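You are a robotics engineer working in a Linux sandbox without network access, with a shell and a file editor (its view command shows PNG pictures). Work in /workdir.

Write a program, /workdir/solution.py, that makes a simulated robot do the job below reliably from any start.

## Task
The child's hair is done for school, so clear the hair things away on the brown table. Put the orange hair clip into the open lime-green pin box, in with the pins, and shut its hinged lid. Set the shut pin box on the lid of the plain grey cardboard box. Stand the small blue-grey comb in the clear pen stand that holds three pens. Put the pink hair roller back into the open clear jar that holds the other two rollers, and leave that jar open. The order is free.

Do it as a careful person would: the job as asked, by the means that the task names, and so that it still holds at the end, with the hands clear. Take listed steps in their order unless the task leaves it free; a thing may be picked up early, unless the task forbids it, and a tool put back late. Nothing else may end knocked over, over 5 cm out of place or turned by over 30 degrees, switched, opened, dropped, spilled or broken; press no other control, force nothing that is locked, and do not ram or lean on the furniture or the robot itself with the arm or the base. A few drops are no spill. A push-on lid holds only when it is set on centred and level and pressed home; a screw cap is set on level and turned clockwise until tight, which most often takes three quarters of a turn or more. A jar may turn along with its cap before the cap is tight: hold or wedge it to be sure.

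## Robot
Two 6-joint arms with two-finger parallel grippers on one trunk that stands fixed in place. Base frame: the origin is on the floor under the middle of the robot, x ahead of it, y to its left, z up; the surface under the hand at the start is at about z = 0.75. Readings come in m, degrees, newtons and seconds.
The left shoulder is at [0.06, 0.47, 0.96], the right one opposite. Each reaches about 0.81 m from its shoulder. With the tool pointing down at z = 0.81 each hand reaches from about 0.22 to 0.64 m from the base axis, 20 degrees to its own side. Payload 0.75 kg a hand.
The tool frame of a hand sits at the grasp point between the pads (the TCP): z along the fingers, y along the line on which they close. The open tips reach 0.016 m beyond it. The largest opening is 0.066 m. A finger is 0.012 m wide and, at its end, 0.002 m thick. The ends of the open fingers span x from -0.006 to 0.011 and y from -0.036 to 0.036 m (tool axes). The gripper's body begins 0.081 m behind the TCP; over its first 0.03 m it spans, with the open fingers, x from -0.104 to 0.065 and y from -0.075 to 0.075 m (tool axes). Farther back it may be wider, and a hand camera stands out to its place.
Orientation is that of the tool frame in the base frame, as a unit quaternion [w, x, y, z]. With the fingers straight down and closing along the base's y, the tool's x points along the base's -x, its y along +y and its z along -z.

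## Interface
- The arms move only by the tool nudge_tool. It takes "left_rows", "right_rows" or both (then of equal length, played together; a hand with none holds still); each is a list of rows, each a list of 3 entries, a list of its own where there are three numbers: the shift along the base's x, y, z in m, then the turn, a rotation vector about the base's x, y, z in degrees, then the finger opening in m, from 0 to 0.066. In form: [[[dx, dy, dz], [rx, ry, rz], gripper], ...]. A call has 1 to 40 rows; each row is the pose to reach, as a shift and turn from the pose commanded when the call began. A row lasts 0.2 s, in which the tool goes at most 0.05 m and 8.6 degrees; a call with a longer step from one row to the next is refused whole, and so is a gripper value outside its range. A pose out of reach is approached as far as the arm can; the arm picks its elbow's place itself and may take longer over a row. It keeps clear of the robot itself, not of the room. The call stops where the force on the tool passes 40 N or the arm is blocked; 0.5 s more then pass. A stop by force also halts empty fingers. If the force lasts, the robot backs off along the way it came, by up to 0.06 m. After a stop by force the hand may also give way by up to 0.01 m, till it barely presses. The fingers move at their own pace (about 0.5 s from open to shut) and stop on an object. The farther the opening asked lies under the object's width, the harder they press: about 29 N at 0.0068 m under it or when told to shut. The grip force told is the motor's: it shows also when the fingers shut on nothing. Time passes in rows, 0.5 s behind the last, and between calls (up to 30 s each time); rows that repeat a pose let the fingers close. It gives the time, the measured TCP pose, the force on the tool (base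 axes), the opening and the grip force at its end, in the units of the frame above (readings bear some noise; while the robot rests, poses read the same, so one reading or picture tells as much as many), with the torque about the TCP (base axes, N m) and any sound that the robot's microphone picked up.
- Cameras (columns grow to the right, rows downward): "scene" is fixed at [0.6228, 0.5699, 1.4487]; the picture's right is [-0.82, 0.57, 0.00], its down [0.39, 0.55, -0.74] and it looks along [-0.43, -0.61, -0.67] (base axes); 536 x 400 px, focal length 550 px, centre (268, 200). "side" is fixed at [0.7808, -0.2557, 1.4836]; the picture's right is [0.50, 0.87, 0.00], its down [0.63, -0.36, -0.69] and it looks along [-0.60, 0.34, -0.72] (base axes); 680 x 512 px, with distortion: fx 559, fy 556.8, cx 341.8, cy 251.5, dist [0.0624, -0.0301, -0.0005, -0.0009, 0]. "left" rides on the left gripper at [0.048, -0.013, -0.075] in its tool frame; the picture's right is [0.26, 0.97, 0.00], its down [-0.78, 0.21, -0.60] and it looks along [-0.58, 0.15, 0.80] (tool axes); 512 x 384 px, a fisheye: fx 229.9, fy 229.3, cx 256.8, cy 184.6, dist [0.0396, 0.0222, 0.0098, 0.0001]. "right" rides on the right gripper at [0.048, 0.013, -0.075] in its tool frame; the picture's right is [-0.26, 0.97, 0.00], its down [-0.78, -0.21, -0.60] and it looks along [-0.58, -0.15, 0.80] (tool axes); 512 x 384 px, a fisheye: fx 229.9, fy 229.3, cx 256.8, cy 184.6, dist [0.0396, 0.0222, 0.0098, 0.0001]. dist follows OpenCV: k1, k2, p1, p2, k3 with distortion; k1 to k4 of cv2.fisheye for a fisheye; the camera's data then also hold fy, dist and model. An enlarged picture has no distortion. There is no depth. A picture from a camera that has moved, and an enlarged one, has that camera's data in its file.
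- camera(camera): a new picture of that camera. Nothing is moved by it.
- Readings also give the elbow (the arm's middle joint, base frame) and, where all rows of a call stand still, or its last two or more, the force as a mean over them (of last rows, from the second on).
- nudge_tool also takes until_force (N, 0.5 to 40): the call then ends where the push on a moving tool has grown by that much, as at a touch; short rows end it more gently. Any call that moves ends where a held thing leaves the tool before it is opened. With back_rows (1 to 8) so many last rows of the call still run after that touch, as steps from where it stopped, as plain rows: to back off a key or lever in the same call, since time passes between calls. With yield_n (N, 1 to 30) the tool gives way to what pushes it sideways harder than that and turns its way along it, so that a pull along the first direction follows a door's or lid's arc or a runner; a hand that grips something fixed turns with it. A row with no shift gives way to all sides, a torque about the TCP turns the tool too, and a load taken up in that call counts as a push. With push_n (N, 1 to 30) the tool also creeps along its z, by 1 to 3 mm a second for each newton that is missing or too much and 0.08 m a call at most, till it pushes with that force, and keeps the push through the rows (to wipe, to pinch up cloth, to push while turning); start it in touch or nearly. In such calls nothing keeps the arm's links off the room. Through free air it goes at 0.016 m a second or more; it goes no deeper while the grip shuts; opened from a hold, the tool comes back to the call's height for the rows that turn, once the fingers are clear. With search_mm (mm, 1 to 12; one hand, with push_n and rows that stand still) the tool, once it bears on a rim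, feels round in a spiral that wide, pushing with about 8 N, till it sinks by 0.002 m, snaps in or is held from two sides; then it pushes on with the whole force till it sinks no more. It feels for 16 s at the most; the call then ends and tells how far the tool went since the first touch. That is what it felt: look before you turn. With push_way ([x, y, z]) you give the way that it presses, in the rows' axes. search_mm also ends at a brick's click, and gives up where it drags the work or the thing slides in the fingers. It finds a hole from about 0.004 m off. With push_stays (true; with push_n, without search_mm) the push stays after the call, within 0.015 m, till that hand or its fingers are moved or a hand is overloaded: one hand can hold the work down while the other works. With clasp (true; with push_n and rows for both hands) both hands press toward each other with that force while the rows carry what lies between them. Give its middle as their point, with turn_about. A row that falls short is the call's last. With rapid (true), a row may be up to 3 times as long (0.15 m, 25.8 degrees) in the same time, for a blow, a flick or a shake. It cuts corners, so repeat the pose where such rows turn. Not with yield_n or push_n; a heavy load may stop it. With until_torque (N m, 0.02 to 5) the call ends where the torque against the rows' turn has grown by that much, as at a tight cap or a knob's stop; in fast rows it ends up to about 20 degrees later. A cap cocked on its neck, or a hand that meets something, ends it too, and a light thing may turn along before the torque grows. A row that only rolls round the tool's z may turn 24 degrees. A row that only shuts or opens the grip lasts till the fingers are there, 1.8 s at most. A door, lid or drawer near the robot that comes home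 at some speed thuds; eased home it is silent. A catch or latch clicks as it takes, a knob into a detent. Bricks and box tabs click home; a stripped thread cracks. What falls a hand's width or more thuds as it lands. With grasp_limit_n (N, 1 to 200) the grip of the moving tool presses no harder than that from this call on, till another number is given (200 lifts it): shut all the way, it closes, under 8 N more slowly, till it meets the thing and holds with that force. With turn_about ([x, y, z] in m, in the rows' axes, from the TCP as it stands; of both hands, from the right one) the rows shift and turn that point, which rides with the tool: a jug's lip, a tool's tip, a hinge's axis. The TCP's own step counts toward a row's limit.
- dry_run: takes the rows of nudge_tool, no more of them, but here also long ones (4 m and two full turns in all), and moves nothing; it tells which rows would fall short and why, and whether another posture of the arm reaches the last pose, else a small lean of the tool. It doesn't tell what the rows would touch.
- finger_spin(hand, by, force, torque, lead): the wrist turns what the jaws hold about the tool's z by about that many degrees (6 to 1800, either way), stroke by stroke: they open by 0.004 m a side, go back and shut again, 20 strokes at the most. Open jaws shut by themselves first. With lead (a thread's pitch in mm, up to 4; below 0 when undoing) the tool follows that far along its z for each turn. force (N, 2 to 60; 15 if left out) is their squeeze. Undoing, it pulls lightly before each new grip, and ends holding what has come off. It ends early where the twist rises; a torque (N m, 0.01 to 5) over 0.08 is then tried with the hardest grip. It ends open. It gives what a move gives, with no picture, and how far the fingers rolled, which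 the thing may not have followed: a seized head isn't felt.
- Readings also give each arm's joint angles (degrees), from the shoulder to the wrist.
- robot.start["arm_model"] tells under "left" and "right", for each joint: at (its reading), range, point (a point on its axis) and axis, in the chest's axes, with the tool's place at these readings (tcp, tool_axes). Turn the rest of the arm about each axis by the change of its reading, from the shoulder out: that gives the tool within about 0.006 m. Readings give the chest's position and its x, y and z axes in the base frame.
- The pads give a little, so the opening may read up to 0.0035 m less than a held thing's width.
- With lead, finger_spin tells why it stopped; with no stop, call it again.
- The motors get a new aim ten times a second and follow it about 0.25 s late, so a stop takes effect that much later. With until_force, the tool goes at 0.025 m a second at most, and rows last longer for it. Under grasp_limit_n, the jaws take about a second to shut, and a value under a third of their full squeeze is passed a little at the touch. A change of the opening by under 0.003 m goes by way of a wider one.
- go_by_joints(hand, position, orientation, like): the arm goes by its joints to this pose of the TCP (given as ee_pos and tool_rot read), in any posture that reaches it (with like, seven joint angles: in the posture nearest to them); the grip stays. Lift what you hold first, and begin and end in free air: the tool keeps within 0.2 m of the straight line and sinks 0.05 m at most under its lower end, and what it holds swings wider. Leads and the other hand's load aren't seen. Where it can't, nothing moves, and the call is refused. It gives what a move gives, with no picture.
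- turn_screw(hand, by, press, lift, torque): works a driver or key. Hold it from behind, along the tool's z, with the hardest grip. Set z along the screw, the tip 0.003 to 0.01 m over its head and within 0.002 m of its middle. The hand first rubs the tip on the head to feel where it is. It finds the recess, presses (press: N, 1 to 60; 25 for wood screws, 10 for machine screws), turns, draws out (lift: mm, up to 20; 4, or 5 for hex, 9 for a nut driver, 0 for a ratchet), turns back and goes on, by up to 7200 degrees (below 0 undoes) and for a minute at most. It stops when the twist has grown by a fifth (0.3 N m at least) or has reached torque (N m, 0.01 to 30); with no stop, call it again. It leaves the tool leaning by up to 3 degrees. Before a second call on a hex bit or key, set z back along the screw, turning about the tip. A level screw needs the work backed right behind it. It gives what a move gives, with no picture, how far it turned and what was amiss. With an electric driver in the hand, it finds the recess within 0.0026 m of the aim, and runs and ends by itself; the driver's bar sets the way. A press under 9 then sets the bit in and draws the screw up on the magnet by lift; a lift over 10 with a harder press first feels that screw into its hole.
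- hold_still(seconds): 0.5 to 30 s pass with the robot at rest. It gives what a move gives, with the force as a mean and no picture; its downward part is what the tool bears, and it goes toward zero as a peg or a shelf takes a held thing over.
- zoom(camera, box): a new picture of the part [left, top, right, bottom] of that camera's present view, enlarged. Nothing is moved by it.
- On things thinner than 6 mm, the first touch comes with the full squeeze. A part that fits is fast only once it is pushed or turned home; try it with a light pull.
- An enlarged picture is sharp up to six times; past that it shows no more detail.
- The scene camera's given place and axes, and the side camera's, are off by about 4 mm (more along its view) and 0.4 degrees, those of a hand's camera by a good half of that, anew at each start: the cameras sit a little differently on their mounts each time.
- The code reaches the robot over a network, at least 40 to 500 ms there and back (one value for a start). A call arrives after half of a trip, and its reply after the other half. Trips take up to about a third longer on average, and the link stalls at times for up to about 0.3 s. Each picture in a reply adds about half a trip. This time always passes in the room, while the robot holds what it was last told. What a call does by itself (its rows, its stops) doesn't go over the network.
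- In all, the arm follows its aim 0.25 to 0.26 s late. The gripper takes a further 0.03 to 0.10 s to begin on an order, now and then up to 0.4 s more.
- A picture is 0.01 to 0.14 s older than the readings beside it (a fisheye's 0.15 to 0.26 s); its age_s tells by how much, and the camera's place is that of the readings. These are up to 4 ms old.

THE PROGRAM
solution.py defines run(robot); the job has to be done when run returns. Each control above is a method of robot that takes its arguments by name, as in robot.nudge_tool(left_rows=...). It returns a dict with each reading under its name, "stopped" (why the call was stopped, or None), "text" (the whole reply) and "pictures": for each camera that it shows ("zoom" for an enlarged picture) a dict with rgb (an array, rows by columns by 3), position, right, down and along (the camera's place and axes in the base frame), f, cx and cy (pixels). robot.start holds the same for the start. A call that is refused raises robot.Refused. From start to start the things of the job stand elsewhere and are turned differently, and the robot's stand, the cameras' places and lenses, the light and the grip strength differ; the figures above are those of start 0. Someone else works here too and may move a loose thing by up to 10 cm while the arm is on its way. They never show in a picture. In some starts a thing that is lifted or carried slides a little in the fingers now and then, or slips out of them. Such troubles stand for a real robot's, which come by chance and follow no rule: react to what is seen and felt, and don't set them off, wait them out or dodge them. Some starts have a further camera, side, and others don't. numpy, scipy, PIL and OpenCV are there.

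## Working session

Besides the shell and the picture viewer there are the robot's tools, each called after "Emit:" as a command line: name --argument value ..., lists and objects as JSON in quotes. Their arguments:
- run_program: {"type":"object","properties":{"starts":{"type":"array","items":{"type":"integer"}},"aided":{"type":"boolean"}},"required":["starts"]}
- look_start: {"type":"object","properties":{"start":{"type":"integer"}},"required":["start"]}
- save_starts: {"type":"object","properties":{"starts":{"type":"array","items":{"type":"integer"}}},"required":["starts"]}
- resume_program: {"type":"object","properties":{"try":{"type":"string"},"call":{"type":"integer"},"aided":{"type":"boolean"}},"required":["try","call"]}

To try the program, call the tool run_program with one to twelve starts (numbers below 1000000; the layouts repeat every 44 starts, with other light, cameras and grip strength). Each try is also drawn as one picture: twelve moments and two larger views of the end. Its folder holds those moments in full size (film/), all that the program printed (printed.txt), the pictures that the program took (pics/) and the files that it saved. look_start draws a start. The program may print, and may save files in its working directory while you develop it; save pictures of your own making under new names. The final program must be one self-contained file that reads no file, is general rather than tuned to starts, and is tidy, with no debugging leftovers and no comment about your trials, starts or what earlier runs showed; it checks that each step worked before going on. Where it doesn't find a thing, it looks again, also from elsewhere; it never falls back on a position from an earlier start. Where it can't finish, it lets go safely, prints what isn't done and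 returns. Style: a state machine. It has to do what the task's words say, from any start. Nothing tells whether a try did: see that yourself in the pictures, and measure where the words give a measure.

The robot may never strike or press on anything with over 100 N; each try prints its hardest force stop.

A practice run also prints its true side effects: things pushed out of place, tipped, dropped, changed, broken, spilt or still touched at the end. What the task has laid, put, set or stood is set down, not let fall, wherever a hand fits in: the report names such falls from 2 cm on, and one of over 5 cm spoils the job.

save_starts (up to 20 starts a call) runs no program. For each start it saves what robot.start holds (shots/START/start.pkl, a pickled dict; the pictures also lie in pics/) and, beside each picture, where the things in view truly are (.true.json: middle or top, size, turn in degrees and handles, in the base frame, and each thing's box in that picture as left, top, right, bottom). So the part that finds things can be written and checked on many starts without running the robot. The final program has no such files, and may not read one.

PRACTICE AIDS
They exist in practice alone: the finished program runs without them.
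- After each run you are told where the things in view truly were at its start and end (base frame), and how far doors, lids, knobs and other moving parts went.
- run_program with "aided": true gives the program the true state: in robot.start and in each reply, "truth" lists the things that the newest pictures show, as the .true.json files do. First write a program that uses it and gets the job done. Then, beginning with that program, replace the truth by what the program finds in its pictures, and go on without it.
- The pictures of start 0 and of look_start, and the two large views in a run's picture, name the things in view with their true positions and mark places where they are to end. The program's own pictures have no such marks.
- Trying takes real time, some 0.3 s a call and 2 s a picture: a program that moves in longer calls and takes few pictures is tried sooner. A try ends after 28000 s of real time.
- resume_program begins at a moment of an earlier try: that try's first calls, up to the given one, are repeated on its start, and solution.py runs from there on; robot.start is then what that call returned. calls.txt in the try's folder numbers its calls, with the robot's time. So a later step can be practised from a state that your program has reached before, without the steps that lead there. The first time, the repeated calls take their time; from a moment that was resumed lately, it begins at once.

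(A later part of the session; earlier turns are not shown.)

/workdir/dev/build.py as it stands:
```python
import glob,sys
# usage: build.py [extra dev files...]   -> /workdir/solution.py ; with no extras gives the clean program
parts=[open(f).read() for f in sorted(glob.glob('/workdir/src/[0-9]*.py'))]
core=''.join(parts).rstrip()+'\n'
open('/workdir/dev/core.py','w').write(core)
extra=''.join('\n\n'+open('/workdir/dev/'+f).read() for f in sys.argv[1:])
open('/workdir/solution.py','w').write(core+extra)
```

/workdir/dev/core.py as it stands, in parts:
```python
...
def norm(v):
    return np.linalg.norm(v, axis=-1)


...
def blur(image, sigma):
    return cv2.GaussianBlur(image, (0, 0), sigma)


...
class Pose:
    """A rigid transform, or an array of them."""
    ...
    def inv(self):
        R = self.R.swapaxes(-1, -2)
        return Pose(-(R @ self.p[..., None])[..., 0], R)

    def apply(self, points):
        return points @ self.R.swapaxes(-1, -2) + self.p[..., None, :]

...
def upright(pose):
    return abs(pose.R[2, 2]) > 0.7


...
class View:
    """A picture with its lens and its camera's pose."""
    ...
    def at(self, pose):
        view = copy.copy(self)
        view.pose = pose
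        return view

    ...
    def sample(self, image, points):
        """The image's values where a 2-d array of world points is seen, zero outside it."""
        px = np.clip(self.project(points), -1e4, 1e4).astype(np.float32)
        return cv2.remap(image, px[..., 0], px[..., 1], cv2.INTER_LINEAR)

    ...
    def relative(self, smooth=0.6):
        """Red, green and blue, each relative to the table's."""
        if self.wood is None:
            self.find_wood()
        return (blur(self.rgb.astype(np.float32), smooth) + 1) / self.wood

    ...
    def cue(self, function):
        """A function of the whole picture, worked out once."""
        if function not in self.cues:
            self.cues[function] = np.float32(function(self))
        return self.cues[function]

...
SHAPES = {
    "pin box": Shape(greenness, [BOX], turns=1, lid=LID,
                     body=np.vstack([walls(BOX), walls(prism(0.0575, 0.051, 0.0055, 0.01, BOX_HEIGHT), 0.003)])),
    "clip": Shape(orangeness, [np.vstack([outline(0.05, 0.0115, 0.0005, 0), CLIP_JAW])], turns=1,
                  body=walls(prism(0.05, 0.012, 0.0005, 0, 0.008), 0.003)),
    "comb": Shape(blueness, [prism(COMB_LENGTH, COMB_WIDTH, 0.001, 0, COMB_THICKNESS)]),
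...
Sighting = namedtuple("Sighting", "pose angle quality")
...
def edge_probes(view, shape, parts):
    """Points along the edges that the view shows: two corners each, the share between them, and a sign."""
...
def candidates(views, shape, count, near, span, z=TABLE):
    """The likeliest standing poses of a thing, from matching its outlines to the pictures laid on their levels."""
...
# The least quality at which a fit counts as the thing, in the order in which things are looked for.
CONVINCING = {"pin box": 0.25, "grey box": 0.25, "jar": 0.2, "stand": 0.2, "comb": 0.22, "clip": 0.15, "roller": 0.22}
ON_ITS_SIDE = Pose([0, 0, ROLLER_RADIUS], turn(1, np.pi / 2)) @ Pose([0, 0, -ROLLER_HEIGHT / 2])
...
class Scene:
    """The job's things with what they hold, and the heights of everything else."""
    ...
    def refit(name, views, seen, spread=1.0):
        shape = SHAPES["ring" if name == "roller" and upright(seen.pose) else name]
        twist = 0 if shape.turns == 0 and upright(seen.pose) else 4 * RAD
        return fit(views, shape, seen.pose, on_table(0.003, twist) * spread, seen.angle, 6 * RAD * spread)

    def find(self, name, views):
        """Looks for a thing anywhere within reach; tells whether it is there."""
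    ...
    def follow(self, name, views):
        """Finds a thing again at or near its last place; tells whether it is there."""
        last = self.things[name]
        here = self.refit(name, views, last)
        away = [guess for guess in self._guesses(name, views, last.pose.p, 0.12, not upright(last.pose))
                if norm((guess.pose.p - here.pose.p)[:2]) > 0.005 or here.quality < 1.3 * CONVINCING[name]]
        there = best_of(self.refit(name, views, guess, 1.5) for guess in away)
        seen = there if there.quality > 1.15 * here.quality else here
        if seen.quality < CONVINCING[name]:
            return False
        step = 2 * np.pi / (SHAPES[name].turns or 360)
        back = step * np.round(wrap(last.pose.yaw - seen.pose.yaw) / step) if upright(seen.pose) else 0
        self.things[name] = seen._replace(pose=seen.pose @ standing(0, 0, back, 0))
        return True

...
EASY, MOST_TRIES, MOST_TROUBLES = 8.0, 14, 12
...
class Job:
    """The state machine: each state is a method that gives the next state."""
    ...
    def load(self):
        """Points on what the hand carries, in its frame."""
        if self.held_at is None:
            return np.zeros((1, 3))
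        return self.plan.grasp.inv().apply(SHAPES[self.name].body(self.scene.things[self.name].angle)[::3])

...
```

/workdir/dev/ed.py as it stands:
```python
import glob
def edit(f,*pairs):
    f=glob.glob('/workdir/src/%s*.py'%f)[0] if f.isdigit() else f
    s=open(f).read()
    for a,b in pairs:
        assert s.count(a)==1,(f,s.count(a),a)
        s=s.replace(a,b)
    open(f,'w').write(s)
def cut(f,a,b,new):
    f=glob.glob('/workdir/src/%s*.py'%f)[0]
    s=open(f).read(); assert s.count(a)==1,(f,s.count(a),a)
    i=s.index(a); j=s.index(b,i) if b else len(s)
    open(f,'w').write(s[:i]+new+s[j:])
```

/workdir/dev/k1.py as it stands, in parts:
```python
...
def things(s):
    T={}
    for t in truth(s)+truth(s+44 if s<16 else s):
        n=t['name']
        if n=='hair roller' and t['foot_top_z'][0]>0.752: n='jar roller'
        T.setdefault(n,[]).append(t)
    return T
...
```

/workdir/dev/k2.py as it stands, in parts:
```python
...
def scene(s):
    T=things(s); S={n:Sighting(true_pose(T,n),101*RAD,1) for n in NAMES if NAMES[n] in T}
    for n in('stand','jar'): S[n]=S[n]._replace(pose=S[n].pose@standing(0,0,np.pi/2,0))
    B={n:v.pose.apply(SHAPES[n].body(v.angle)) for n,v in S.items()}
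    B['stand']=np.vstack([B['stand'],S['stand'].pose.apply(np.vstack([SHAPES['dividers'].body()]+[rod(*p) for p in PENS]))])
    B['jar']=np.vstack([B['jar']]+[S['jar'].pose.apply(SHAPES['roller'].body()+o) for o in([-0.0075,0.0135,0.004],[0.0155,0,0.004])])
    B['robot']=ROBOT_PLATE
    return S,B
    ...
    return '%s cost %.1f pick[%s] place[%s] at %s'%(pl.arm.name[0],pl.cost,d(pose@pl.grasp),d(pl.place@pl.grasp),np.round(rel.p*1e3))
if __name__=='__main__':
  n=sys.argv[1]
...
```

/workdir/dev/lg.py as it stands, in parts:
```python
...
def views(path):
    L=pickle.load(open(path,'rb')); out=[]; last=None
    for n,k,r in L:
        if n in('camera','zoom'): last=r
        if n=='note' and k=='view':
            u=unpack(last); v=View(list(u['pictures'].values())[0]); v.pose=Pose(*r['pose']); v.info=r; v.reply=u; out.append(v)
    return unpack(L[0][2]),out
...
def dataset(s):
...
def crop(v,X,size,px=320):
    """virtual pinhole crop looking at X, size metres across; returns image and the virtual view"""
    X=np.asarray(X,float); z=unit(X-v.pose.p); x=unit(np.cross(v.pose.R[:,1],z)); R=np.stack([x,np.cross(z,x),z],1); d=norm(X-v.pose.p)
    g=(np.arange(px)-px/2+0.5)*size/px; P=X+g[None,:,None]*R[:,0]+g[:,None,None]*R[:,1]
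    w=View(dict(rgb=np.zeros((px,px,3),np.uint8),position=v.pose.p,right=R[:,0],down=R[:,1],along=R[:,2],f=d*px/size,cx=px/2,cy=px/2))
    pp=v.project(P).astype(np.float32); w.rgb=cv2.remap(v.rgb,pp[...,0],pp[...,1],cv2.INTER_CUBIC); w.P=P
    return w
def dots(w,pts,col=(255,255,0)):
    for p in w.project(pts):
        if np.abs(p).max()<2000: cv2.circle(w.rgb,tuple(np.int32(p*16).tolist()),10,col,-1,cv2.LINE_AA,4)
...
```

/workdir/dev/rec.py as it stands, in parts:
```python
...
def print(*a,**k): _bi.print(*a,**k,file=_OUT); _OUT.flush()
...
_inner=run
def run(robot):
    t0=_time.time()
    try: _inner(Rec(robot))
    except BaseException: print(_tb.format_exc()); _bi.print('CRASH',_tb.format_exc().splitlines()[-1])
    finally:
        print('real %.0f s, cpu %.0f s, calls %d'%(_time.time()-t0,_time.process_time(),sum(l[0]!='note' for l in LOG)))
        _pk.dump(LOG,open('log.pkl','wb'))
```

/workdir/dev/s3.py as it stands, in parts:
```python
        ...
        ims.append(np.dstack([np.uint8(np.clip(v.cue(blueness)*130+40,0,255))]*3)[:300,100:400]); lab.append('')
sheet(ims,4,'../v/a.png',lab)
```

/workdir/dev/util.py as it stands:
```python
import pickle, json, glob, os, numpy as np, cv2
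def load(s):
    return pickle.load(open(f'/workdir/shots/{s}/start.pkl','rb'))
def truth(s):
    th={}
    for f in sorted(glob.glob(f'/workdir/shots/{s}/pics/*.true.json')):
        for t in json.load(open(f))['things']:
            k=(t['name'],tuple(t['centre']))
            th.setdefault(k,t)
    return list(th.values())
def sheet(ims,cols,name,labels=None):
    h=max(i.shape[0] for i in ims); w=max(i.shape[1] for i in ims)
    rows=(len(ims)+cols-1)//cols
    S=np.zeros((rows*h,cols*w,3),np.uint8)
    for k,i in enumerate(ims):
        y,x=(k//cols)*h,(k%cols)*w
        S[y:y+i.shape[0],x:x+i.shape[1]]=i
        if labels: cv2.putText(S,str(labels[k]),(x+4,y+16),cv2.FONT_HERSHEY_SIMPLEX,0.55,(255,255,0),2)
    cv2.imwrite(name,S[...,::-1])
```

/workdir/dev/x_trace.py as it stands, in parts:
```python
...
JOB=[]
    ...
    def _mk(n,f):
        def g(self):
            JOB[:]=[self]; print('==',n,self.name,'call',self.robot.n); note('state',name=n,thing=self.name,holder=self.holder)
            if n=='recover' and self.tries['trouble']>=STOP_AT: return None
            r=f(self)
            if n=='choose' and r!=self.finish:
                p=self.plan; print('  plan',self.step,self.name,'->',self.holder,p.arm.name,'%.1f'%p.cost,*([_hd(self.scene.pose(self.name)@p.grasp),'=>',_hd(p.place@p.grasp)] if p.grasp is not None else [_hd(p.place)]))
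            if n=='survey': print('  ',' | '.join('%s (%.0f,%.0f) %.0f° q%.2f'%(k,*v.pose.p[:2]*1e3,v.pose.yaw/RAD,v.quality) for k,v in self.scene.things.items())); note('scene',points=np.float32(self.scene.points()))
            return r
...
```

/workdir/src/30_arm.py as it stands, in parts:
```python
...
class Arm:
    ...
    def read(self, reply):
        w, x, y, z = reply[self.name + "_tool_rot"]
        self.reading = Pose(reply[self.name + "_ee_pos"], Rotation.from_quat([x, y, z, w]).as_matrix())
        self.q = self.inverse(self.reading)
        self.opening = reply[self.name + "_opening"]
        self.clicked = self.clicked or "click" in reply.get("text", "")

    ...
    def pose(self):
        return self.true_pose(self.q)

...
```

Emit:
run_program --starts '[0]'

```text
start 0: the program ran to its end; ended at 278 s after 128 calls; force stops 0; side effects: none; picture: runs/016_start0/film.png
truly, at the start (base frame, m): orange hair clip middle [0.334, -0.096, 0.751], turned -64.0 degrees; pin box middle [0.397, -0.107, 0.76], turned 137.0 degrees; pin box lid middle [0.37, -0.136, 0.799], turned to 101.1 degrees (shut 0.0, open 115.0); gift box lid middle [0.54, 0.04, 0.811], turned -90.0 degrees; fine comb middle [0.251, 0.2, 0.751], turned -90.0 degrees; pen stand middle [0.42, 0.23, 0.788], turned -90.0 degrees; hair roller middle [0.213, -0.072, 0.78], turned 87.0 degrees; roller jar middle [0.4, 0.1, 0.794], turned -90.0 degrees; pen middle [0.413, 0.203, 0.811], turned -91.0 degrees; pen middle [0.413, 0.236, 0.812], turned -87.0 degrees; hair roller middle [0.392, 0.114, 0.784], turned -145.0 degrees; hair roller middle [0.415, 0.1, 0.784], turned -145.0 degrees; pen middle [0.43, 0.242, 0.808], turned -89.0 degrees; orange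 hair clip jaw middle [0.335, -0.098, 0.758], turned to -0.0 degrees (shut 0.0, open 26.0); hair pin middle [0.388, -0.117, 0.755], turned 142.0 degrees; hair pin middle [0.397, -0.107, 0.755], turned 137.0 degrees
truly, at the end (base frame, m): orange hair clip middle [0.334, -0.096, 0.751], turned -64.0 degrees; pin box middle [0.397, -0.107, 0.76], turned 137.0 degrees; pin box lid middle [0.37, -0.136, 0.799], turned to 101.1 degrees (shut 0.0, open 115.0); gift box lid middle [0.54, 0.04, 0.811], turned -90.0 degrees; fine comb middle [0.251, 0.2, 0.751], turned -90.0 degrees; pen stand middle [0.42, 0.23, 0.788], turned -90.0 degrees; hair roller middle [0.385, 0.077, 0.784], turned 115.0 degrees; roller jar middle [0.395, 0.092, 0.794], turned -94.0 degrees; pen middle [0.413, 0.203, 0.811], turned -91.0 degrees; pen middle [0.413, 0.236, 0.812], turned -87.0 degrees; hair roller middle [0.387, 0.108, 0.784], turned -149.0 degrees; pen middle [0.43, 0.242, 0.808], turned -89.0 degrees; hair roller middle [0.412, 0.09, 0.784], turned -146.0 degrees; charging plug middle [0.524, 0.245, 0.753], turned 141.0 degrees; gift box middle [0.54, 0.04, 0.779], turned -90.0 degrees; orange hair clip jaw middle [0.335, -0.098, 0.758], turned to -0.0 degrees (shut 0.0, open 26.0)
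truly, parts that move: pin box lid turns from 0 (shut) to 115 (open) degrees: 101.1 at the start, 101.1 to 101.1 on the way, 101.1 at the end; orange hair clip jaw turns from 0 (shut) to 26 (open) degrees: -0 at the start, -0 to -0 on the way, -0 at the end
```

```bash
cd /workdir/runs/016_start0; cut -c1-240 out.txt; ls; du -sh .; df -h /workdir | tail -1
```

```text
== survey None call 0
  follow stand #23  [ 0.3 -0.4] 0.1° q0.45 
  rings 2 [-8.3 14.9 15.   1. ]
   pin box (397,-101) 137° q0.37 | grey box (539,46) -0° q0.52 | jar (401,104) 0° q0.54 | stand (420,234) -0° q0.45 | comb (252,204) -0° q0.30 | clip (333,-90) 113° q0.23 | roller (214,-66) 0° q0.50
== choose None call 23
  plan roller roller -> jar left 5.3 (214,-66,52) tilt 24 az -150 cam up => (394,93,73) tilt 24 az -120 cam up
== pick roller call 23
  follow roller #26  [-0.  -0.2] 0.0° q0.58 
  follow roller #30  [0. 0.] 0.0° q0.59 
  lowered #33 err [-0.3 -1.5 -0.1] 0.6°
  grip #34 20.8 z 50.7
== deliver roller call 36
  hold #37 True open 20.8 q 0.28 0.32 0.24 [ 1.5 -0.1 -2.8] [-0.   0.9  0.5]
  placing jar (393,93,72) tilt 24 az -119 cam up rel [ -6.9 -10.3  21. ] 0.0s
  hold #40 True open 20.8 q 0.16 0.20 0.11 [ 1.4 -0.  -2.9] [-0.5 -0.4  0. ]
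  follow jar #40  [1.5 0.2] 0.0° q0.32 
  rings 0 
  placing jar (395,93,72) tilt 24 az -119 cam up rel [ -6.9 -10.3  21. ] 0.0s
  lowered #46 err [-0.3 -0.7  2.1] 0.2°
== verify roller call 49
== choose roller call 55
  plan comb comb -> stand left 3.3 (290,204,0) tilt 5 az 180 cam dn => (408,225,107) tilt 75 az -0 cam up
== pick comb call 55
  follow comb #58 LOST [0. 0.] 0.0° q0.30 
  follow comb #59 LOST [0. 0.] 0.0° q0.30 
Trouble: the comb is no longer where it was
== recover comb call 59
== survey comb call 60
  follow pin box #77  [0.1 0.8] 0.6° q0.42 lid 101.5
  follow grey box #77  [ 0.1 -0.1] 0.5° q0.50 
  follow jar #77  [-7.7 -7.2] 0.0° q0.52 
  follow stand #77  [-0.5  0.9] 0.0° q0.49 
  follow comb #77  [-0.4 -0.3] 0.1° q0.29 
  follow clip #77  [0.9 0.5] -0.0° q0.27 
   pin box (397,-100) 138° q0.42 | grey box (539,46) 0° q0.50 | jar (394,97) 0° q0.52 | stand (420,234) -0° q0.49 | comb (251,204) -0° q0.29 | clip (334,-89) 113° q0.27
== choose comb call 77
  plan comb comb -> stand left 3.3 (289,204,0) tilt 5 az 180 cam dn => (407,225,107) tilt 75 az -0 cam up
== pick comb call 77
  follow comb #81 LOST [0. 0.] 0.0° q0.29 
  follow comb #82 LOST [0. 0.] 0.0° q0.29 
Trouble: the comb is no longer where it was
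== recover comb call 82
== survey comb call 83
  follow pin box #100  [-0.4 -0.3] -0.2° q0.41 lid 100.3
  follow grey box #100  [ 0. -0.] -0.5° q0.53 
  follow jar #100  [ 0.5 -0.4] 0.0° q0.55 
  follow stand #100  [ 0.4 -0.5] -0.4° q0.42 
  follow comb #100  [0.8 0.3] 0.1° q0.30 
  follow clip #100  [-0.3  0.1] -0.4° q0.26 
   pin box (397,-101) 137° q0.41 | grey box (539,45) -0° q0.53 | jar (395,96) 0° q0.55 | stand (420,234) -1° q0.42 | comb (252,204) -0° q0.30 | clip (334,-89) 112° q0.26
== choose comb call 100
  plan comb comb -> stand left 3.3 (290,204,0) tilt 5 az 180 cam dn => (407,225,107) tilt 75 az -1 cam up
== pick comb call 100
  follow comb #104 LOST [0. 0.] 0.0° q0.30 
  follow comb #105 LOST [0. 0.] 0.0° q0.30 
Trouble: the comb is no longer where it was
== recover comb call 105
== survey comb call 106
  follow pin box #123  [ 0.3 -0.2] 0.1° q0.42 lid 101.1
  follow grey box #123  [ 0.  -0.2] 0.4° q0.50 
  follow jar #123  [-0.3 -0.4] 0.0° q0.55 
  follow stand #123  [-0.2  0.4] 0.6° q0.48 
  follow comb #123  [-0.2 -0.1] 0.0° q0.29 
  follow clip #123  [ 1.  -0.3] 0.7° q0.26 
   pin box (397,-101) 138° q0.42 | grey box (539,45) 0° q0.50 | jar (395,96) 0° q0.55 | stand (420,234) 0° q0.48 | comb (252,204) 0° q0.29 | clip (335,-90) 113° q0.26
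== choose comb call 123
  plan comb comb -> stand left 3.3 (290,204,0) tilt 5 az -180 cam dn => (407,225,107) tilt 75 az 0 cam up
== pick comb call 123
  follow comb #127 LOST [0. 0.] 0.0° q0.29 
  follow comb #128 LOST [0. 0.] 0.0° q0.29 
Trouble: the comb is no longer where it was
== recover comb call 128
Not done: stand the comb in the pen stand
Not done: put the clip into the pin box
Not done: shut the pin box
Not done: set the pin box on the grey box
real 266 s, cpu 47 s, calls 129
calls.txt
film
film.png
log.pkl
out.txt
pics
printed.txt
solution.py
32M	.
/dev/vda        252G  2.0G   80G   3% /
```

View /workdir/runs/016_start0/film.png

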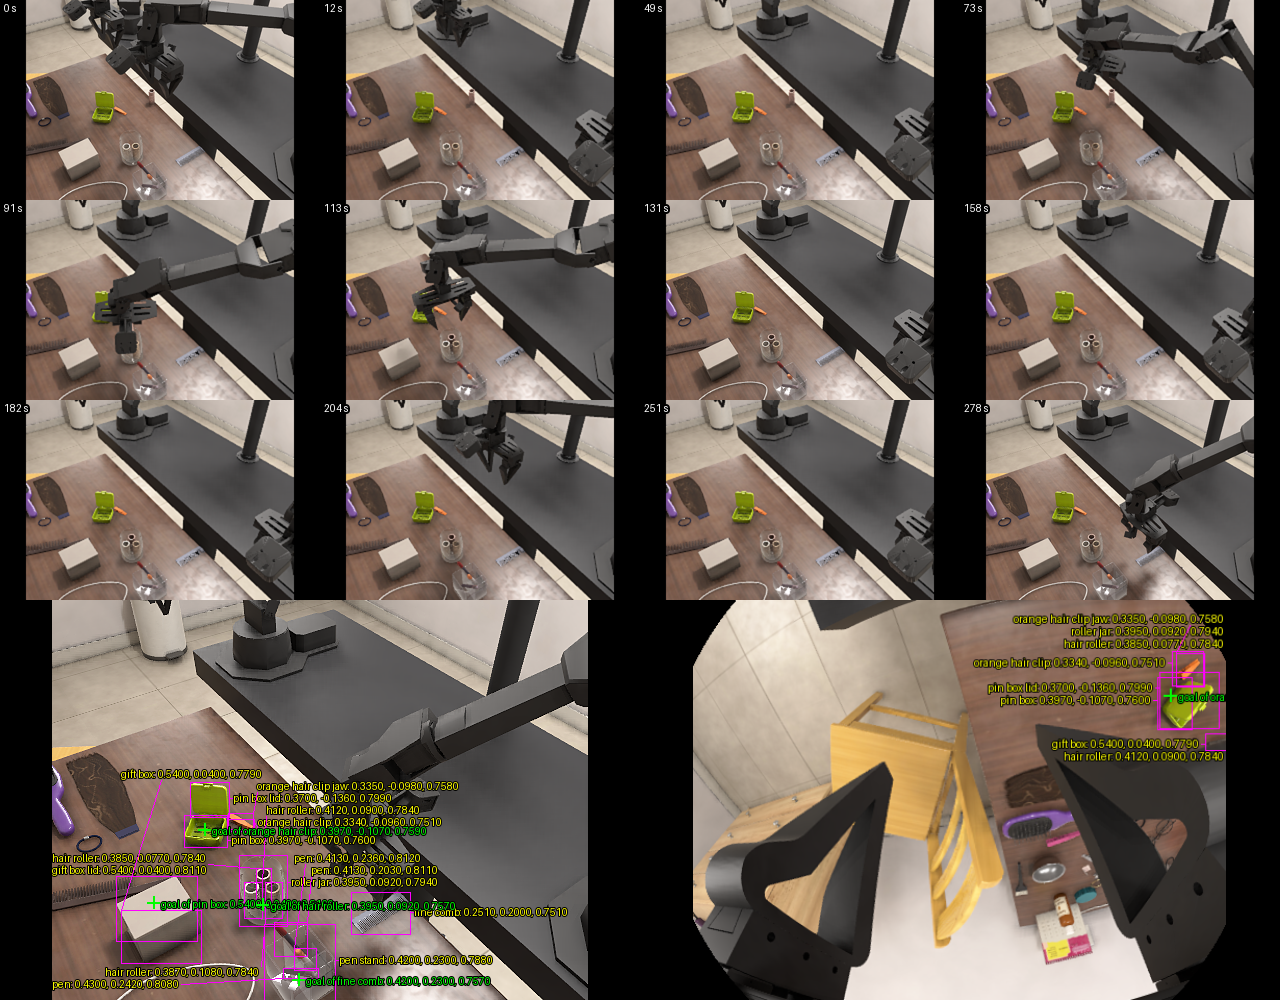

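```bash
cd /workdir/dev; cat > vw.py <<'E'
from lg import *
import glob
def run_views(run):
    path=glob.glob('/workdir/runs/%03d_*/log.pkl'%int(run))[0]
    st,V=views(path)
    for v in V:
        v.hidden=np.unpackbits(v.info['hidden'])[:v.hidden.size].reshape(v.hidden.shape)
        v.things={k:Sighting(Pose(*p),a,1) for k,(p,a) in v.info['things'].items()}; v.tool=Pose(*v.info['tool'])
        v.held=v.info['held'] and v.tool@Pose(*v.info['held']).inv()
    return {v.info['n']:v for v in V}
def over(w,v,name,S,col):
    sh=SHAPES['ring' if name=='roller' and col!=(255,255,0) and upright(S.pose) else name]
    parts=[S.pose.apply(p) for p in sh.parts(S.angle)]; A=np.vstack(parts)
    a,b,t,_=edge_probes(v,sh,parts); dots(w,(A[a]+t*(A[b]-A[a]))[::2],col)
def show(v,size=None,X=None,px=384,marks=True):
    w=v.at(v.pose); w.rgb=v.rgb.copy()
    if size: w=crop(v,v.tool.p+v.tool.R[:,2]*0.02 if X is None else X,size,px)
    if marks:
        for k,S in v.things.items():
            if v.held is not None and k==v.info['name']: over(w,v,k,S._replace(pose=v.held),(255,255,0))
            else: over(w,v,k,S,(0,255,255))
    return w.rgb
if __name__=='__main__':
    V=run_views(sys.argv[1]); ims=[];lab=[]
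    for a in sys.argv[2:]:
        a=a.split(':'); v=V[int(a[0])]; X=None
        if len(a)>2 and a[2] in v.things: X=v.things[a[2]].pose.apply(SHAPES[a[2]].points).mean(0)
        ims.append(show(v,float(a[1]) if len(a)>1 and a[1] else None,X,marks=a[-1]!='raw')); lab.append(a[0])
    sheet(ims,3 if ims[0].shape[1]>400 else 4,'../v/a.png',lab)
E
python3 vw.py 16 37:0.16 40:0.2 58:0.25 81:0.25
```

```text
(no output)
```

View /workdir/v/a.png

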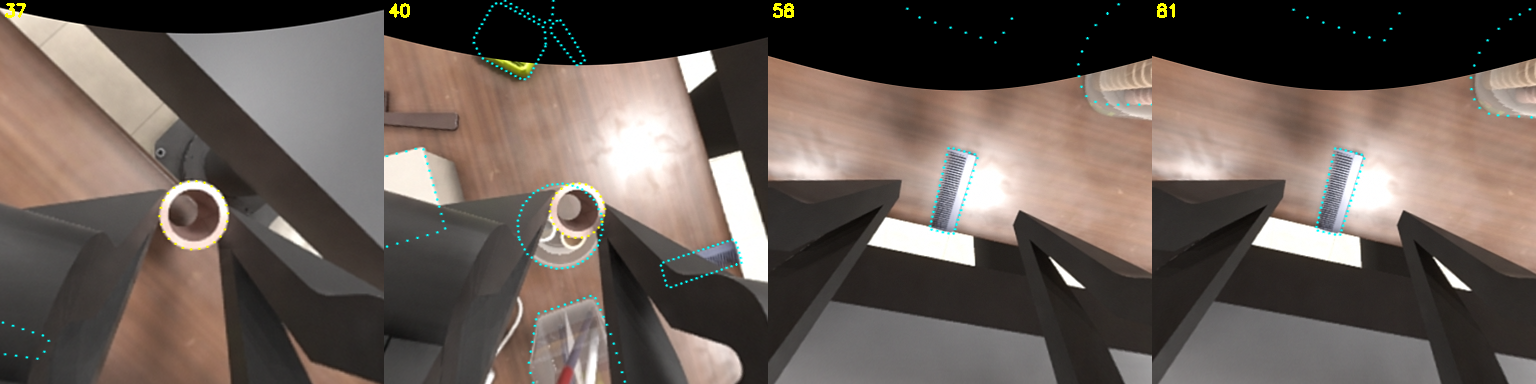

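```bash
cd /workdir/dev; cat > c1.py <<'E'
from vw import *
V=run_views(16); L=[(V[58],V[58].things['comb']),(V[81],V[81].things['comb'])]
for s in SETS:
    T,W=dataset(s); S=Scene(); S.find('comb',[v for v in W if v.info['name']=='survey']+[W[1]])
    L+=[(v,S.things['comb']) for v in W if v.info['name']=='fine comb']+[(W[1],S.things['comb']),(W[4],S.things['comb']),(W[5],S.things['comb'])]
def b2(view):
    _, rg, gb = view.cue(View.tones)
    return 4*np.log(0.12+np.clip(np.minimum(-gb,-1.5*rg),0,0.6))*0+ 6*np.clip(np.minimum(-gb, -1.5 * rg), -0.05, 0.45)
def b3(view):
    light, rg, gb = view.cue(View.tones)
    return 3*np.clip(np.minimum(-gb, -1.5 * rg), -0.1, 0.5)*np.exp(np.clip(blur(light,4),0,1.2))
def b4(view):
    light, rg, gb = view.cue(View.tones)
    blue=np.clip(np.minimum(-gb, -1.5 * rg), -0.1, 0.5)
    return 4*blue-0.8*np.clip(light-0.3,0,1)
def b5(view):
    r,g,b=view.relative().transpose(2,0,1)
    light, rg, gb = view.cue(View.tones)
    return 3*np.clip(np.minimum(b-g,1.5*(g-r))/np.sqrt(np.clip(g,0.3,1.0)),-0.1,0.8)-1.0*np.clip(g-1.3,0,2)
for f in (blueness,b2,b3,b4,b5):
    SHAPES['comb'].cue=f; q=[]; false=[]
    for v,S in L:
        g=Scene.refit('comb',[v],S); q.append(g.quality)
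        false.append(max([Scene.refit('comb',[v],c,1.5).quality for c in candidates([v],SHAPES['comb'],4,S.pose.p,0.12) if norm(c.pose.p-S.pose.p)>0.06]+[0]))
    print(f.__name__,np.int32(np.array(q)*100),'\n   false',np.int32(np.array(false)*100))
v=V[58]; ims=[]
for f in (blueness,b2,b3,b4,b5):
    w=crop(v,V[58].things['comb'].pose.p,0.2,240); ims.append(np.dstack([np.uint8(np.clip(v.sample(v.cue(f),w.P)*80+70,0,255))]*3))
sheet([w.rgb]+ims,6,'../v/a.png')
E
python3 c1.py
```

```text
blueness [19 19 38 25  0  0 33 38  0  0 29 47  0  0 41 45  2  0 43 32 36  0 38 32  9  0 31 32  0  0 31 33  0  0] 
   false [15 15 18  0  3 13  0  0  0 10  0  0  0  7 18  0 10 11  0  0  0  9  0 20 34  4  0  0  7  0  0 18 11  3]
b2 [31 32 55 39  1  0 48 55  0  0 44 62  0  0 58 61  3  0 59 49 53  0 54 47 12  0 45 48  0  0 46 49  0  0] 
   false [22 22 26  0  6 18  0  0  0 10  0  0  0 12 17  0 17 10 24  0  0 16  0  0 43  8  0  0 11  0  0  0 19  6]
b3 [20 21 39 29  0  0 37 39  0  0 33 47  0  0 43 46  1  0 46 35 39  0 39 34  8  0 34 34  0  0 36 36  0  0] 
   false [15 12 18  0  4 19  0  0  0  7  0  0  0  7  0  0 17 13  0  0  0 10  0 27 37  4  0  0  8  0  0  0 11  3]
b4 [26 28 45 27  0  0 39 47  0  0 34 55  0  0 47 54  3  0 49 41 43  0 44 42 11  0 35 39  0  0 37 41  0  0] 
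   false [ 0  0 21 13  4 20  0  0  0 11  0  0  0  8 22  0 10 14 12  0  0 12  0  0 37  6  0  0  9  0  0  0 14  4]
b5 [25 26 39 31  0  0 40 42  0  0 36 47  0  0 44 49  3  0 46 38 41  0 40 41 10  0 37 38  0  0 38 39  0  0] 
   false [ 0  0  0 17  5 34  0  0  0  9  0 18  0  6  0  0 18 16 11  0  0 11 17  0 12  3  0  0  8  0  0 17 11  3]
```

View /workdir/v/a.png

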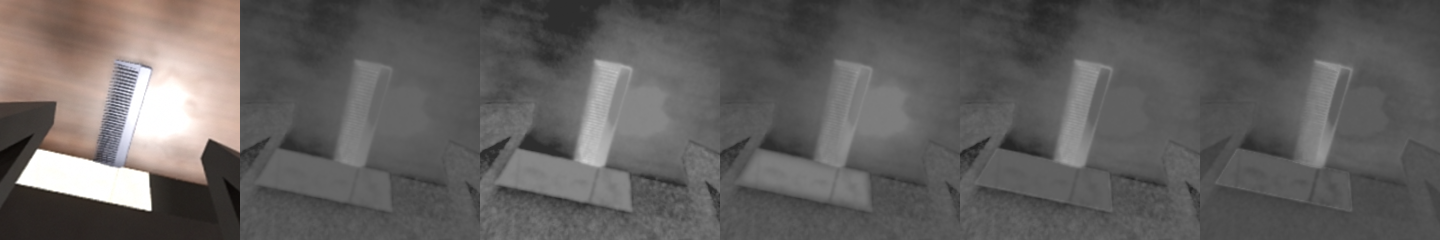

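```bash
cd /workdir/dev; python3 - <<'E'
from ed import *
edit('40',('''    _, rg, gb = view.cue(View.tones)
    return 3 * np.clip(np.minimum(-gb, -1.5 * rg), -0.1, 0.5)''','''    light, rg, gb = view.cue(View.tones)
    return 5 * np.clip(np.minimum(-gb, -1.5 * rg), -0.1, 0.5) - np.clip(light - 0.3, 0, 1)'''))
edit('70',('''        if seen.quality < CONVINCING[name]:
            return False
''','''        if seen.quality < CONVINCING[name] * (0.7 if seen is here else 1):
            return False
'''),('"comb": 0.22','"comb": 0.28'))
s=open('x_trace.py').read()
s=s.replace("JOB[:]=[self]; print(","JOB[:]=[self]; _snap(self,n); print(")
s+='''
import pickle as _p, os as _os
class _P(_p.Pickler):
    def persistent_id(s,o):
        if isinstance(o,type) and globals().get(o.__name__) is o and o.__name__ not in('Counter',): return o.__name__
        if JOB and o is JOB[0].robot: return 'robot'
        if JOB and o is JOB[0].scene.table and s.lean: return 'table'
class _U(_p.Unpickler):
    def persistent_load(s,n): return s.given[n] if n in s.given else globals()[n]
def _dump(o,f,lean):
    with open(f,'wb') as h: p=_P(h); p.lean=lean; p.dump(o)
def _load(f,**given):
    u=_U(open(f,'rb')); u.given=given; return u.load()
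def _snap(job,state):
    k=job.tries['survey']
    if not _os.path.exists('table%d.pkl'%k): _dump(job.scene.table,'table%d.pkl'%k,False)
    _dump((job,state,k),'snap%d_%s.pkl'%(job.robot.n,state),True)
RESUME=None
def restore(robot,run,call,state):
    import glob; d=glob.glob('/workdir/runs/%03d_*'%run)[0]
    job,state,k=_load('%s/snap%d_%s.pkl'%(d,call,state),robot=robot,table=None); job.scene.table=_load('%s/table%d.pkl'%(d,k)); robot.n=call; JOB[:]=[job]
    return job
def drive(job,state,until=None):
    while state and job.tries['trouble']<2*MOST_TROUBLES:
        try: state=state()
        except (Trouble,job.robot.Refused) as t: print('Trouble:',t); state=job.recover
        if until and until(job,state): break
def true(robot,*names):
    return ' '.join('%s %s'%(t['name'],np.array(t['centre'])*1e3) for t in robot.truth or [] if t['name'] in names)
'''
open('x_trace.py','w').write(s)
open('x_one.py','w').write('''
def run(robot):
    job=Job(robot); job.done|={'roller'} if False else set()
    job.tries['comb']=0
    drive(job,job.survey)
STOP_AT=1
''')
E
python3 build.py x_trace.py x_one.py rec.py
```

```text
(no output)
```

Emit:
run_program --starts '[0]' --aided true

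```text
start 0: the program ran to its end; ended at 491 s after 252 calls; force stops 0; side effects: none; picture: runs/017_start0/film.png
truly, at the start (base frame, m): orange hair clip middle [0.334, -0.096, 0.751], turned -64.0 degrees; pin box middle [0.397, -0.107, 0.76], turned 137.0 degrees; pin box lid middle [0.37, -0.136, 0.799], turned to 101.1 degrees (shut 0.0, open 115.0); gift box lid middle [0.54, 0.04, 0.811], turned -90.0 degrees; fine comb middle [0.251, 0.2, 0.751], turned -90.0 degrees; pen stand middle [0.42, 0.23, 0.788], turned -90.0 degrees; hair roller middle [0.213, -0.072, 0.78], turned 87.0 degrees; roller jar middle [0.4, 0.1, 0.794], turned -90.0 degrees; pen middle [0.413, 0.203, 0.811], turned -91.0 degrees; pen middle [0.413, 0.236, 0.812], turned -87.0 degrees; hair roller middle [0.392, 0.114, 0.784], turned -145.0 degrees; hair roller middle [0.415, 0.1, 0.784], turned -145.0 degrees; pen middle [0.43, 0.242, 0.808], turned -89.0 degrees; orange hair clip jaw middle [0.335, -0.098, 0.758], turned to -0.0 degrees (shut 0.0, open 26.0); hair pin middle [0.388, -0.117, 0.755], turned 142.0 degrees; hair pin middle [0.397, -0.107, 0.755], turned 137.0 degrees
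truly, at the end (base frame, m): orange hair clip middle [0.542, 0.046, 0.82], turned 1.0 degrees; pin box middle [0.542, 0.027, 0.823], turned -179.0 degrees; pin box lid middle [0.542, 0.028, 0.837], turned to -0.0 degrees (shut 0.0, open 115.0); gift box lid middle [0.54, 0.04, 0.811], turned -90.0 degrees; fine comb middle [0.405, 0.225, 0.801], turned -89.0 degrees; pen stand middle [0.42, 0.23, 0.788], turned -90.0 degrees; hair roller middle [0.279, 0.013, 0.78], turned -62.0 degrees; roller jar middle [0.4, 0.1, 0.794], turned -90.0 degrees; orange hair clip jaw middle [0.544, 0.046, 0.827], turned to -0.0 degrees (shut 0.0, open 26.0); hair pin middle [0.54, 0.05, 0.818], turned -179.0 degrees; hair pin middle [0.541, 0.045, 0.818], turned -179.0 degrees; hair pin middle [0.54, 0.04, 0.818], turned -179.0 degrees; gift box middle [0.54, 0.04, 0.779], turned -90.0 degrees; hair roller middle [0.415, 0.1, 0.784], turned -145.0 degrees; hair roller middle [0.392, 0.114, 0.784], turned -145.0 degrees; pen middle [0.413, 0.203, 0.812], turned -91.0 degrees
truly, parts that move: pin box lid turns from 0 (shut) to 115 (open) degrees: 101.1 at the start, -0 to 101.1 on the way, -0 at the end; orange hair clip jaw turns from 0 (shut) to 26 (open) degrees: -0 at the start, -0 to -0 on the way, -0 at the end
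```

```bash
cd /workdir/runs; cut -c1-200 $(ls -d 0* | tail -1)/out.txt | tail -n +5
```

```text
== choose None call 23
  plan roller roller -> jar left 5.3 (214,-66,52) tilt 24 az -150 cam up => (394,93,73) tilt 24 az -120 cam up
== pick roller call 23
  follow roller #26  [ 0. -0.] 0.0° q0.58 
  follow roller #30  [ 0.  -0.1] 0.0° q0.59 
  lowered #33 err [ 0.1 -0.5  0.3] 0.2°
  grip #34 21.0 z 48.3
== deliver roller call 36
  hold #37 False open 21.0 q 0.21 0.33 0.36 [ 2.4 -0.3 -3. ] [-0.8  3.   0. ]
  placing None (259,19,44) tilt 28 az -117 cam up 2.8s
  hold #40 True open 21.0 q 0.16 0.14 0.04 [ 1.6 -0.2 -1.7] [0.7 2.  0.1]
  lowered #43 err [-1.3 -0.9  4. ] 0.7°
== verify roller call 46
  follow roller #52  [-2.5 -3.3] 0.0° q0.47 
== choose roller call 52
  plan roller roller -> jar left 5.3 (257,17,52) tilt 24 az -120 cam up => (394,93,73) tilt 24 az -120 cam up
== pick roller call 52
  follow roller #56  [-0.1 -0.1] 0.0° q0.46 
  follow roller #60  [-0.2  0.1] 0.0° q0.49 
  lowered #63 err [0.4 0.4 0.1] 0.3°
  grip #64 21.2 z 49.2
== deliver roller call 66
  hold #67 True open 21.2 q 0.08 0.15 0.03 [-2.5  0.1  3.8] [ 0.3 -1.  -0.5]
  placing jar (394,94,70) tilt 24 az -120 cam up rel [ -8. -12.  21.] 0.0s
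  hold #70 True open 21.2 q 0.11 0.13 0.07 [ 2.  -0.4 -3.2] [-0.8 -0.7 -1.3]
  follow jar #70  [0.  0.6] 0.0° q0.37 
  rings 2 [ -7.9  13.7  -9.8 -11. ]
  placing jar (411,104,70) tilt 24 az -0 cam up rel [14.  0. 21.] 0.0s
  hold #75 True open 21.2 q 0.05 0.09 0.06 [ 2.1 -0.5 -3.1] [-1.5  7.2 -0.7]
  follow jar #75  [99.8 76.3] 0.0° q0.35 
  rings 0 
  placing jar (511,180,70) tilt 24 az -0 cam up rel [14.  0. 21.] 0.0s
  hold #78 True open 21.2 q 0.11 0.10 0.05 [ 1.9 -0.3 -3. ] [-1.8  7.2 -0.6]
  follow jar #78 LOST [0. 0.] 0.0° q0.35 
  follow jar #79 LOST [0. 0.] 0.0° q0.35 
Trouble: the jar is no longer where it was
== recover roller call 79
  grip #80 21.2 z 156.2
== deliver roller call 80
  hold #81 True open 21.2 q 0.12 0.12 0.04 [ 1.4 -0.3 -2.2] [-1.6  7.1  0. ]
  placing None (278,17,49) tilt 24 az 60 cam up 2.7s
  hold #84 True open 21.2 q 0.38 0.38 0.38 [ 0.3 -0.2 -0.1] [-0.   1.5 -0.4]
  lowered #87 err [-0.6 -0.4 -0.2] 0.3°
== verify roller call 90
  follow roller #96  [-1.4 -0.3] 0.0° q0.47 
== choose roller call 96
  plan roller roller -> jar left 5.1 (279,20,52) tilt 18 az -45 cam up => (510,180,73) tilt 18 az 0 cam up
== pick roller call 96
  follow roller #101  [-0.2 -0.1] 0.0° q0.49 
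  follow roller #105  [ 0.  -0.1] 0.0° q0.43 
  lowered #108 err [ 1.1 -1.3  1. ] 0.3°
  grip #109 20.7 z 52.3
== deliver roller call 111
  hold #112 True open 20.7 q 0.08 0.11 0.07 [ 0.4 -0.2 -2.1] [0.7 0.3 0.1]
  placing jar (512,180,73) tilt 18 az -1 cam up rel [10.  0. 21.] 0.0s
  hold #115 True open 20.7 q 0.05 0.09 0.08 [ 1.2  0.1 -2.9] [0.6 0.  0.1]
  follow jar #115  [-60.9  -8.5] 0.0° q0.21 
  rings 0 
  placing None (281,18,52) tilt 18 az -46 cam up 2.8s
  hold #118 True open 20.7 q 0.05 0.09 0.09 [ 0.   0.2 -2.1] [1.1 0.9 0. ]
  lowered #121 err [-0.2 -0.9 -0.5] 0.2°
== verify roller call 124
  follow roller #130  [ 0.1 -1.3] 0.0° q0.47 
== choose roller call 130
  plan comb comb -> stand left 3.4 (290,203,0) tilt 5 az 180 cam dn => (408,225,107) tilt 75 az 0 cam up
== pick comb call 130
  follow comb #134  [-0.5  1. ] 0.1° q0.32 
  look 138 True 0.52
  follow comb #138  [-0.3  0.1] 0.2° q0.36 
  lowered #141 err [ 1.  -0.5  0.9] 0.1°
  grip #143 28.3 z 1.2
  look 144 False 0.45
== deliver comb call 145
  hold #146 True open 28.3 q 0.37 0.40 0.39 [-1.2  0.1  3.4] [ 0.8 -1.2 -0.5]
  placing stand (407,226,109) tilt 75 az -0 cam up rel [-19.   -9.   69.8] 0.9s
  hold #150 True open 28.3 q 0.40 0.45 0.42 [-1.4 -0.1  4.4] [ 0.6 -1.9 -0.2]
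  follow stand #150  [0.1 0.9] -0.6° q0.44 
  placing stand (407,227,109) tilt 75 az -1 cam up rel [-19.   -9.   69.8] 0.9s
  lowered #156 err [ 0.4 -0.2 -0.1] 0.3°
== verify comb call 159
== choose comb call 165
  plan clip clip -> pin box right 3.7 (334,-92,4) tilt 16 az -46 cam up => (397,-103,11) tilt 16 az -66 cam up
== pick clip call 166
  follow clip #170  [ 0.9 -0.6] 2.9° q0.39 
  follow clip #174  [-0.1 -0.1] 0.7° q0.36 
  lowered #177 err [-0.4  1.3  0.8] 0.4°
  grip #179 11.4 z 3.2
== deliver clip call 181
  hold #182 True open 11.4 q 0.25 0.29 0.31 [-1.3 -0.3  2.4] [ 1.1 -4.5  0.4]
  placing pin box (398,-102,10) tilt 16 az -68 cam up rel [0. 0. 7.] 0.0s
  hold #185 False open 11.4 q 0.22 0.31 0.37 [-2.2 -0.9  5.1] [ 2.3 -6.  -0.8]
  follow pin box #185  [5.1 3.1] -5.3° q0.37 lid 99.6
  placing pin box (401,-99,18) tilt 24 az -88 cam up rel [0. 0. 7.] 0.0s
  hold #188 True open 11.4 q 0.42 0.43 0.44 [-0.  -0.1  0.9] [ 0.4 -2.  -0.1]
  follow pin box #188  [ 0.3 -0. ] -0.3° q0.38 lid 100.0
  placing pin box (402,-99,18) tilt 24 az -89 cam up rel [0. 0. 7.] 0.0s
  lowered #191 err [-0.7  0.8 -0.2] 0.6°
== verify clip call 194
== choose clip call 200
  plan lid pin box -> None right 0.4 (357,-139,55) tilt 30 az 12 cam up
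== shut pin box call 200
  follow pin box #204  [-0.5 -0.5] 0.1° q0.49 lid 99.5
  lowered #210 err [ 0.3 -0.5  0.1] 0.4°
   ~~ 212 heard click
== verify pin box call 213
  follow pin box #219  [31.5 25.3] 179.3° q0.53 lid -1.0
== choose pin box call 219
  plan pin box pin box -> grey box left 6.0 (433,-73,8) tilt 35 az -49 cam up => (539,45,71) tilt 35 az -0 cam up
== pick pin box call 220
  follow pin box #225  [0.4 0. ] -0.0° q0.39 lid 0.9
  follow pin box #229  [-0.2  0.4] 0.3° q0.40 lid 1.8
  lowered #232 err [ 0.4 -0.5 -0.3] 0.3°
  grip #233 63.1 z 8.3
== deliver pin box call 235
  hold #236 True open 63.1 q 0.11 0.14 0.18 [1.4 1.1 1.5] [1.4 7.3 0.1]
  placing grey box (542,44,71) tilt 35 az -1 cam up rel [ 0.  0. 63.] 0.0s
  hold #239 True open 63.1 q 0.13 0.16 0.17 [ 0.6  0.2 -1. ] [-2.   1.4  2.1]
  follow grey box #239 LOST [0. 0.] 0.0° q0.52 
  follow grey box #240  [0.7 0.2] 0.6° q0.22 
  placing grey box (542,44,71) tilt 35 az -0 cam up rel [ 0.  0. 63.] 0.0s
  lowered #243 err [0.1 0.3 0.3] 0.1°
== verify pin box call 246
== choose pin box call 252
Trouble: no way is seen to put the roller into the jar
== recover pin box call 252
real 476 s, cpu 84 s, calls 253
```

```bash
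cd /workdir/dev; python3 vw.py 17 174:0.16 180:0.16 182:0.16 185:0.16 '216:0.11:pin box' 229:0.14 234:0.14 239:0.2 2>&1 | tail -3
```

```text
(no output)
```

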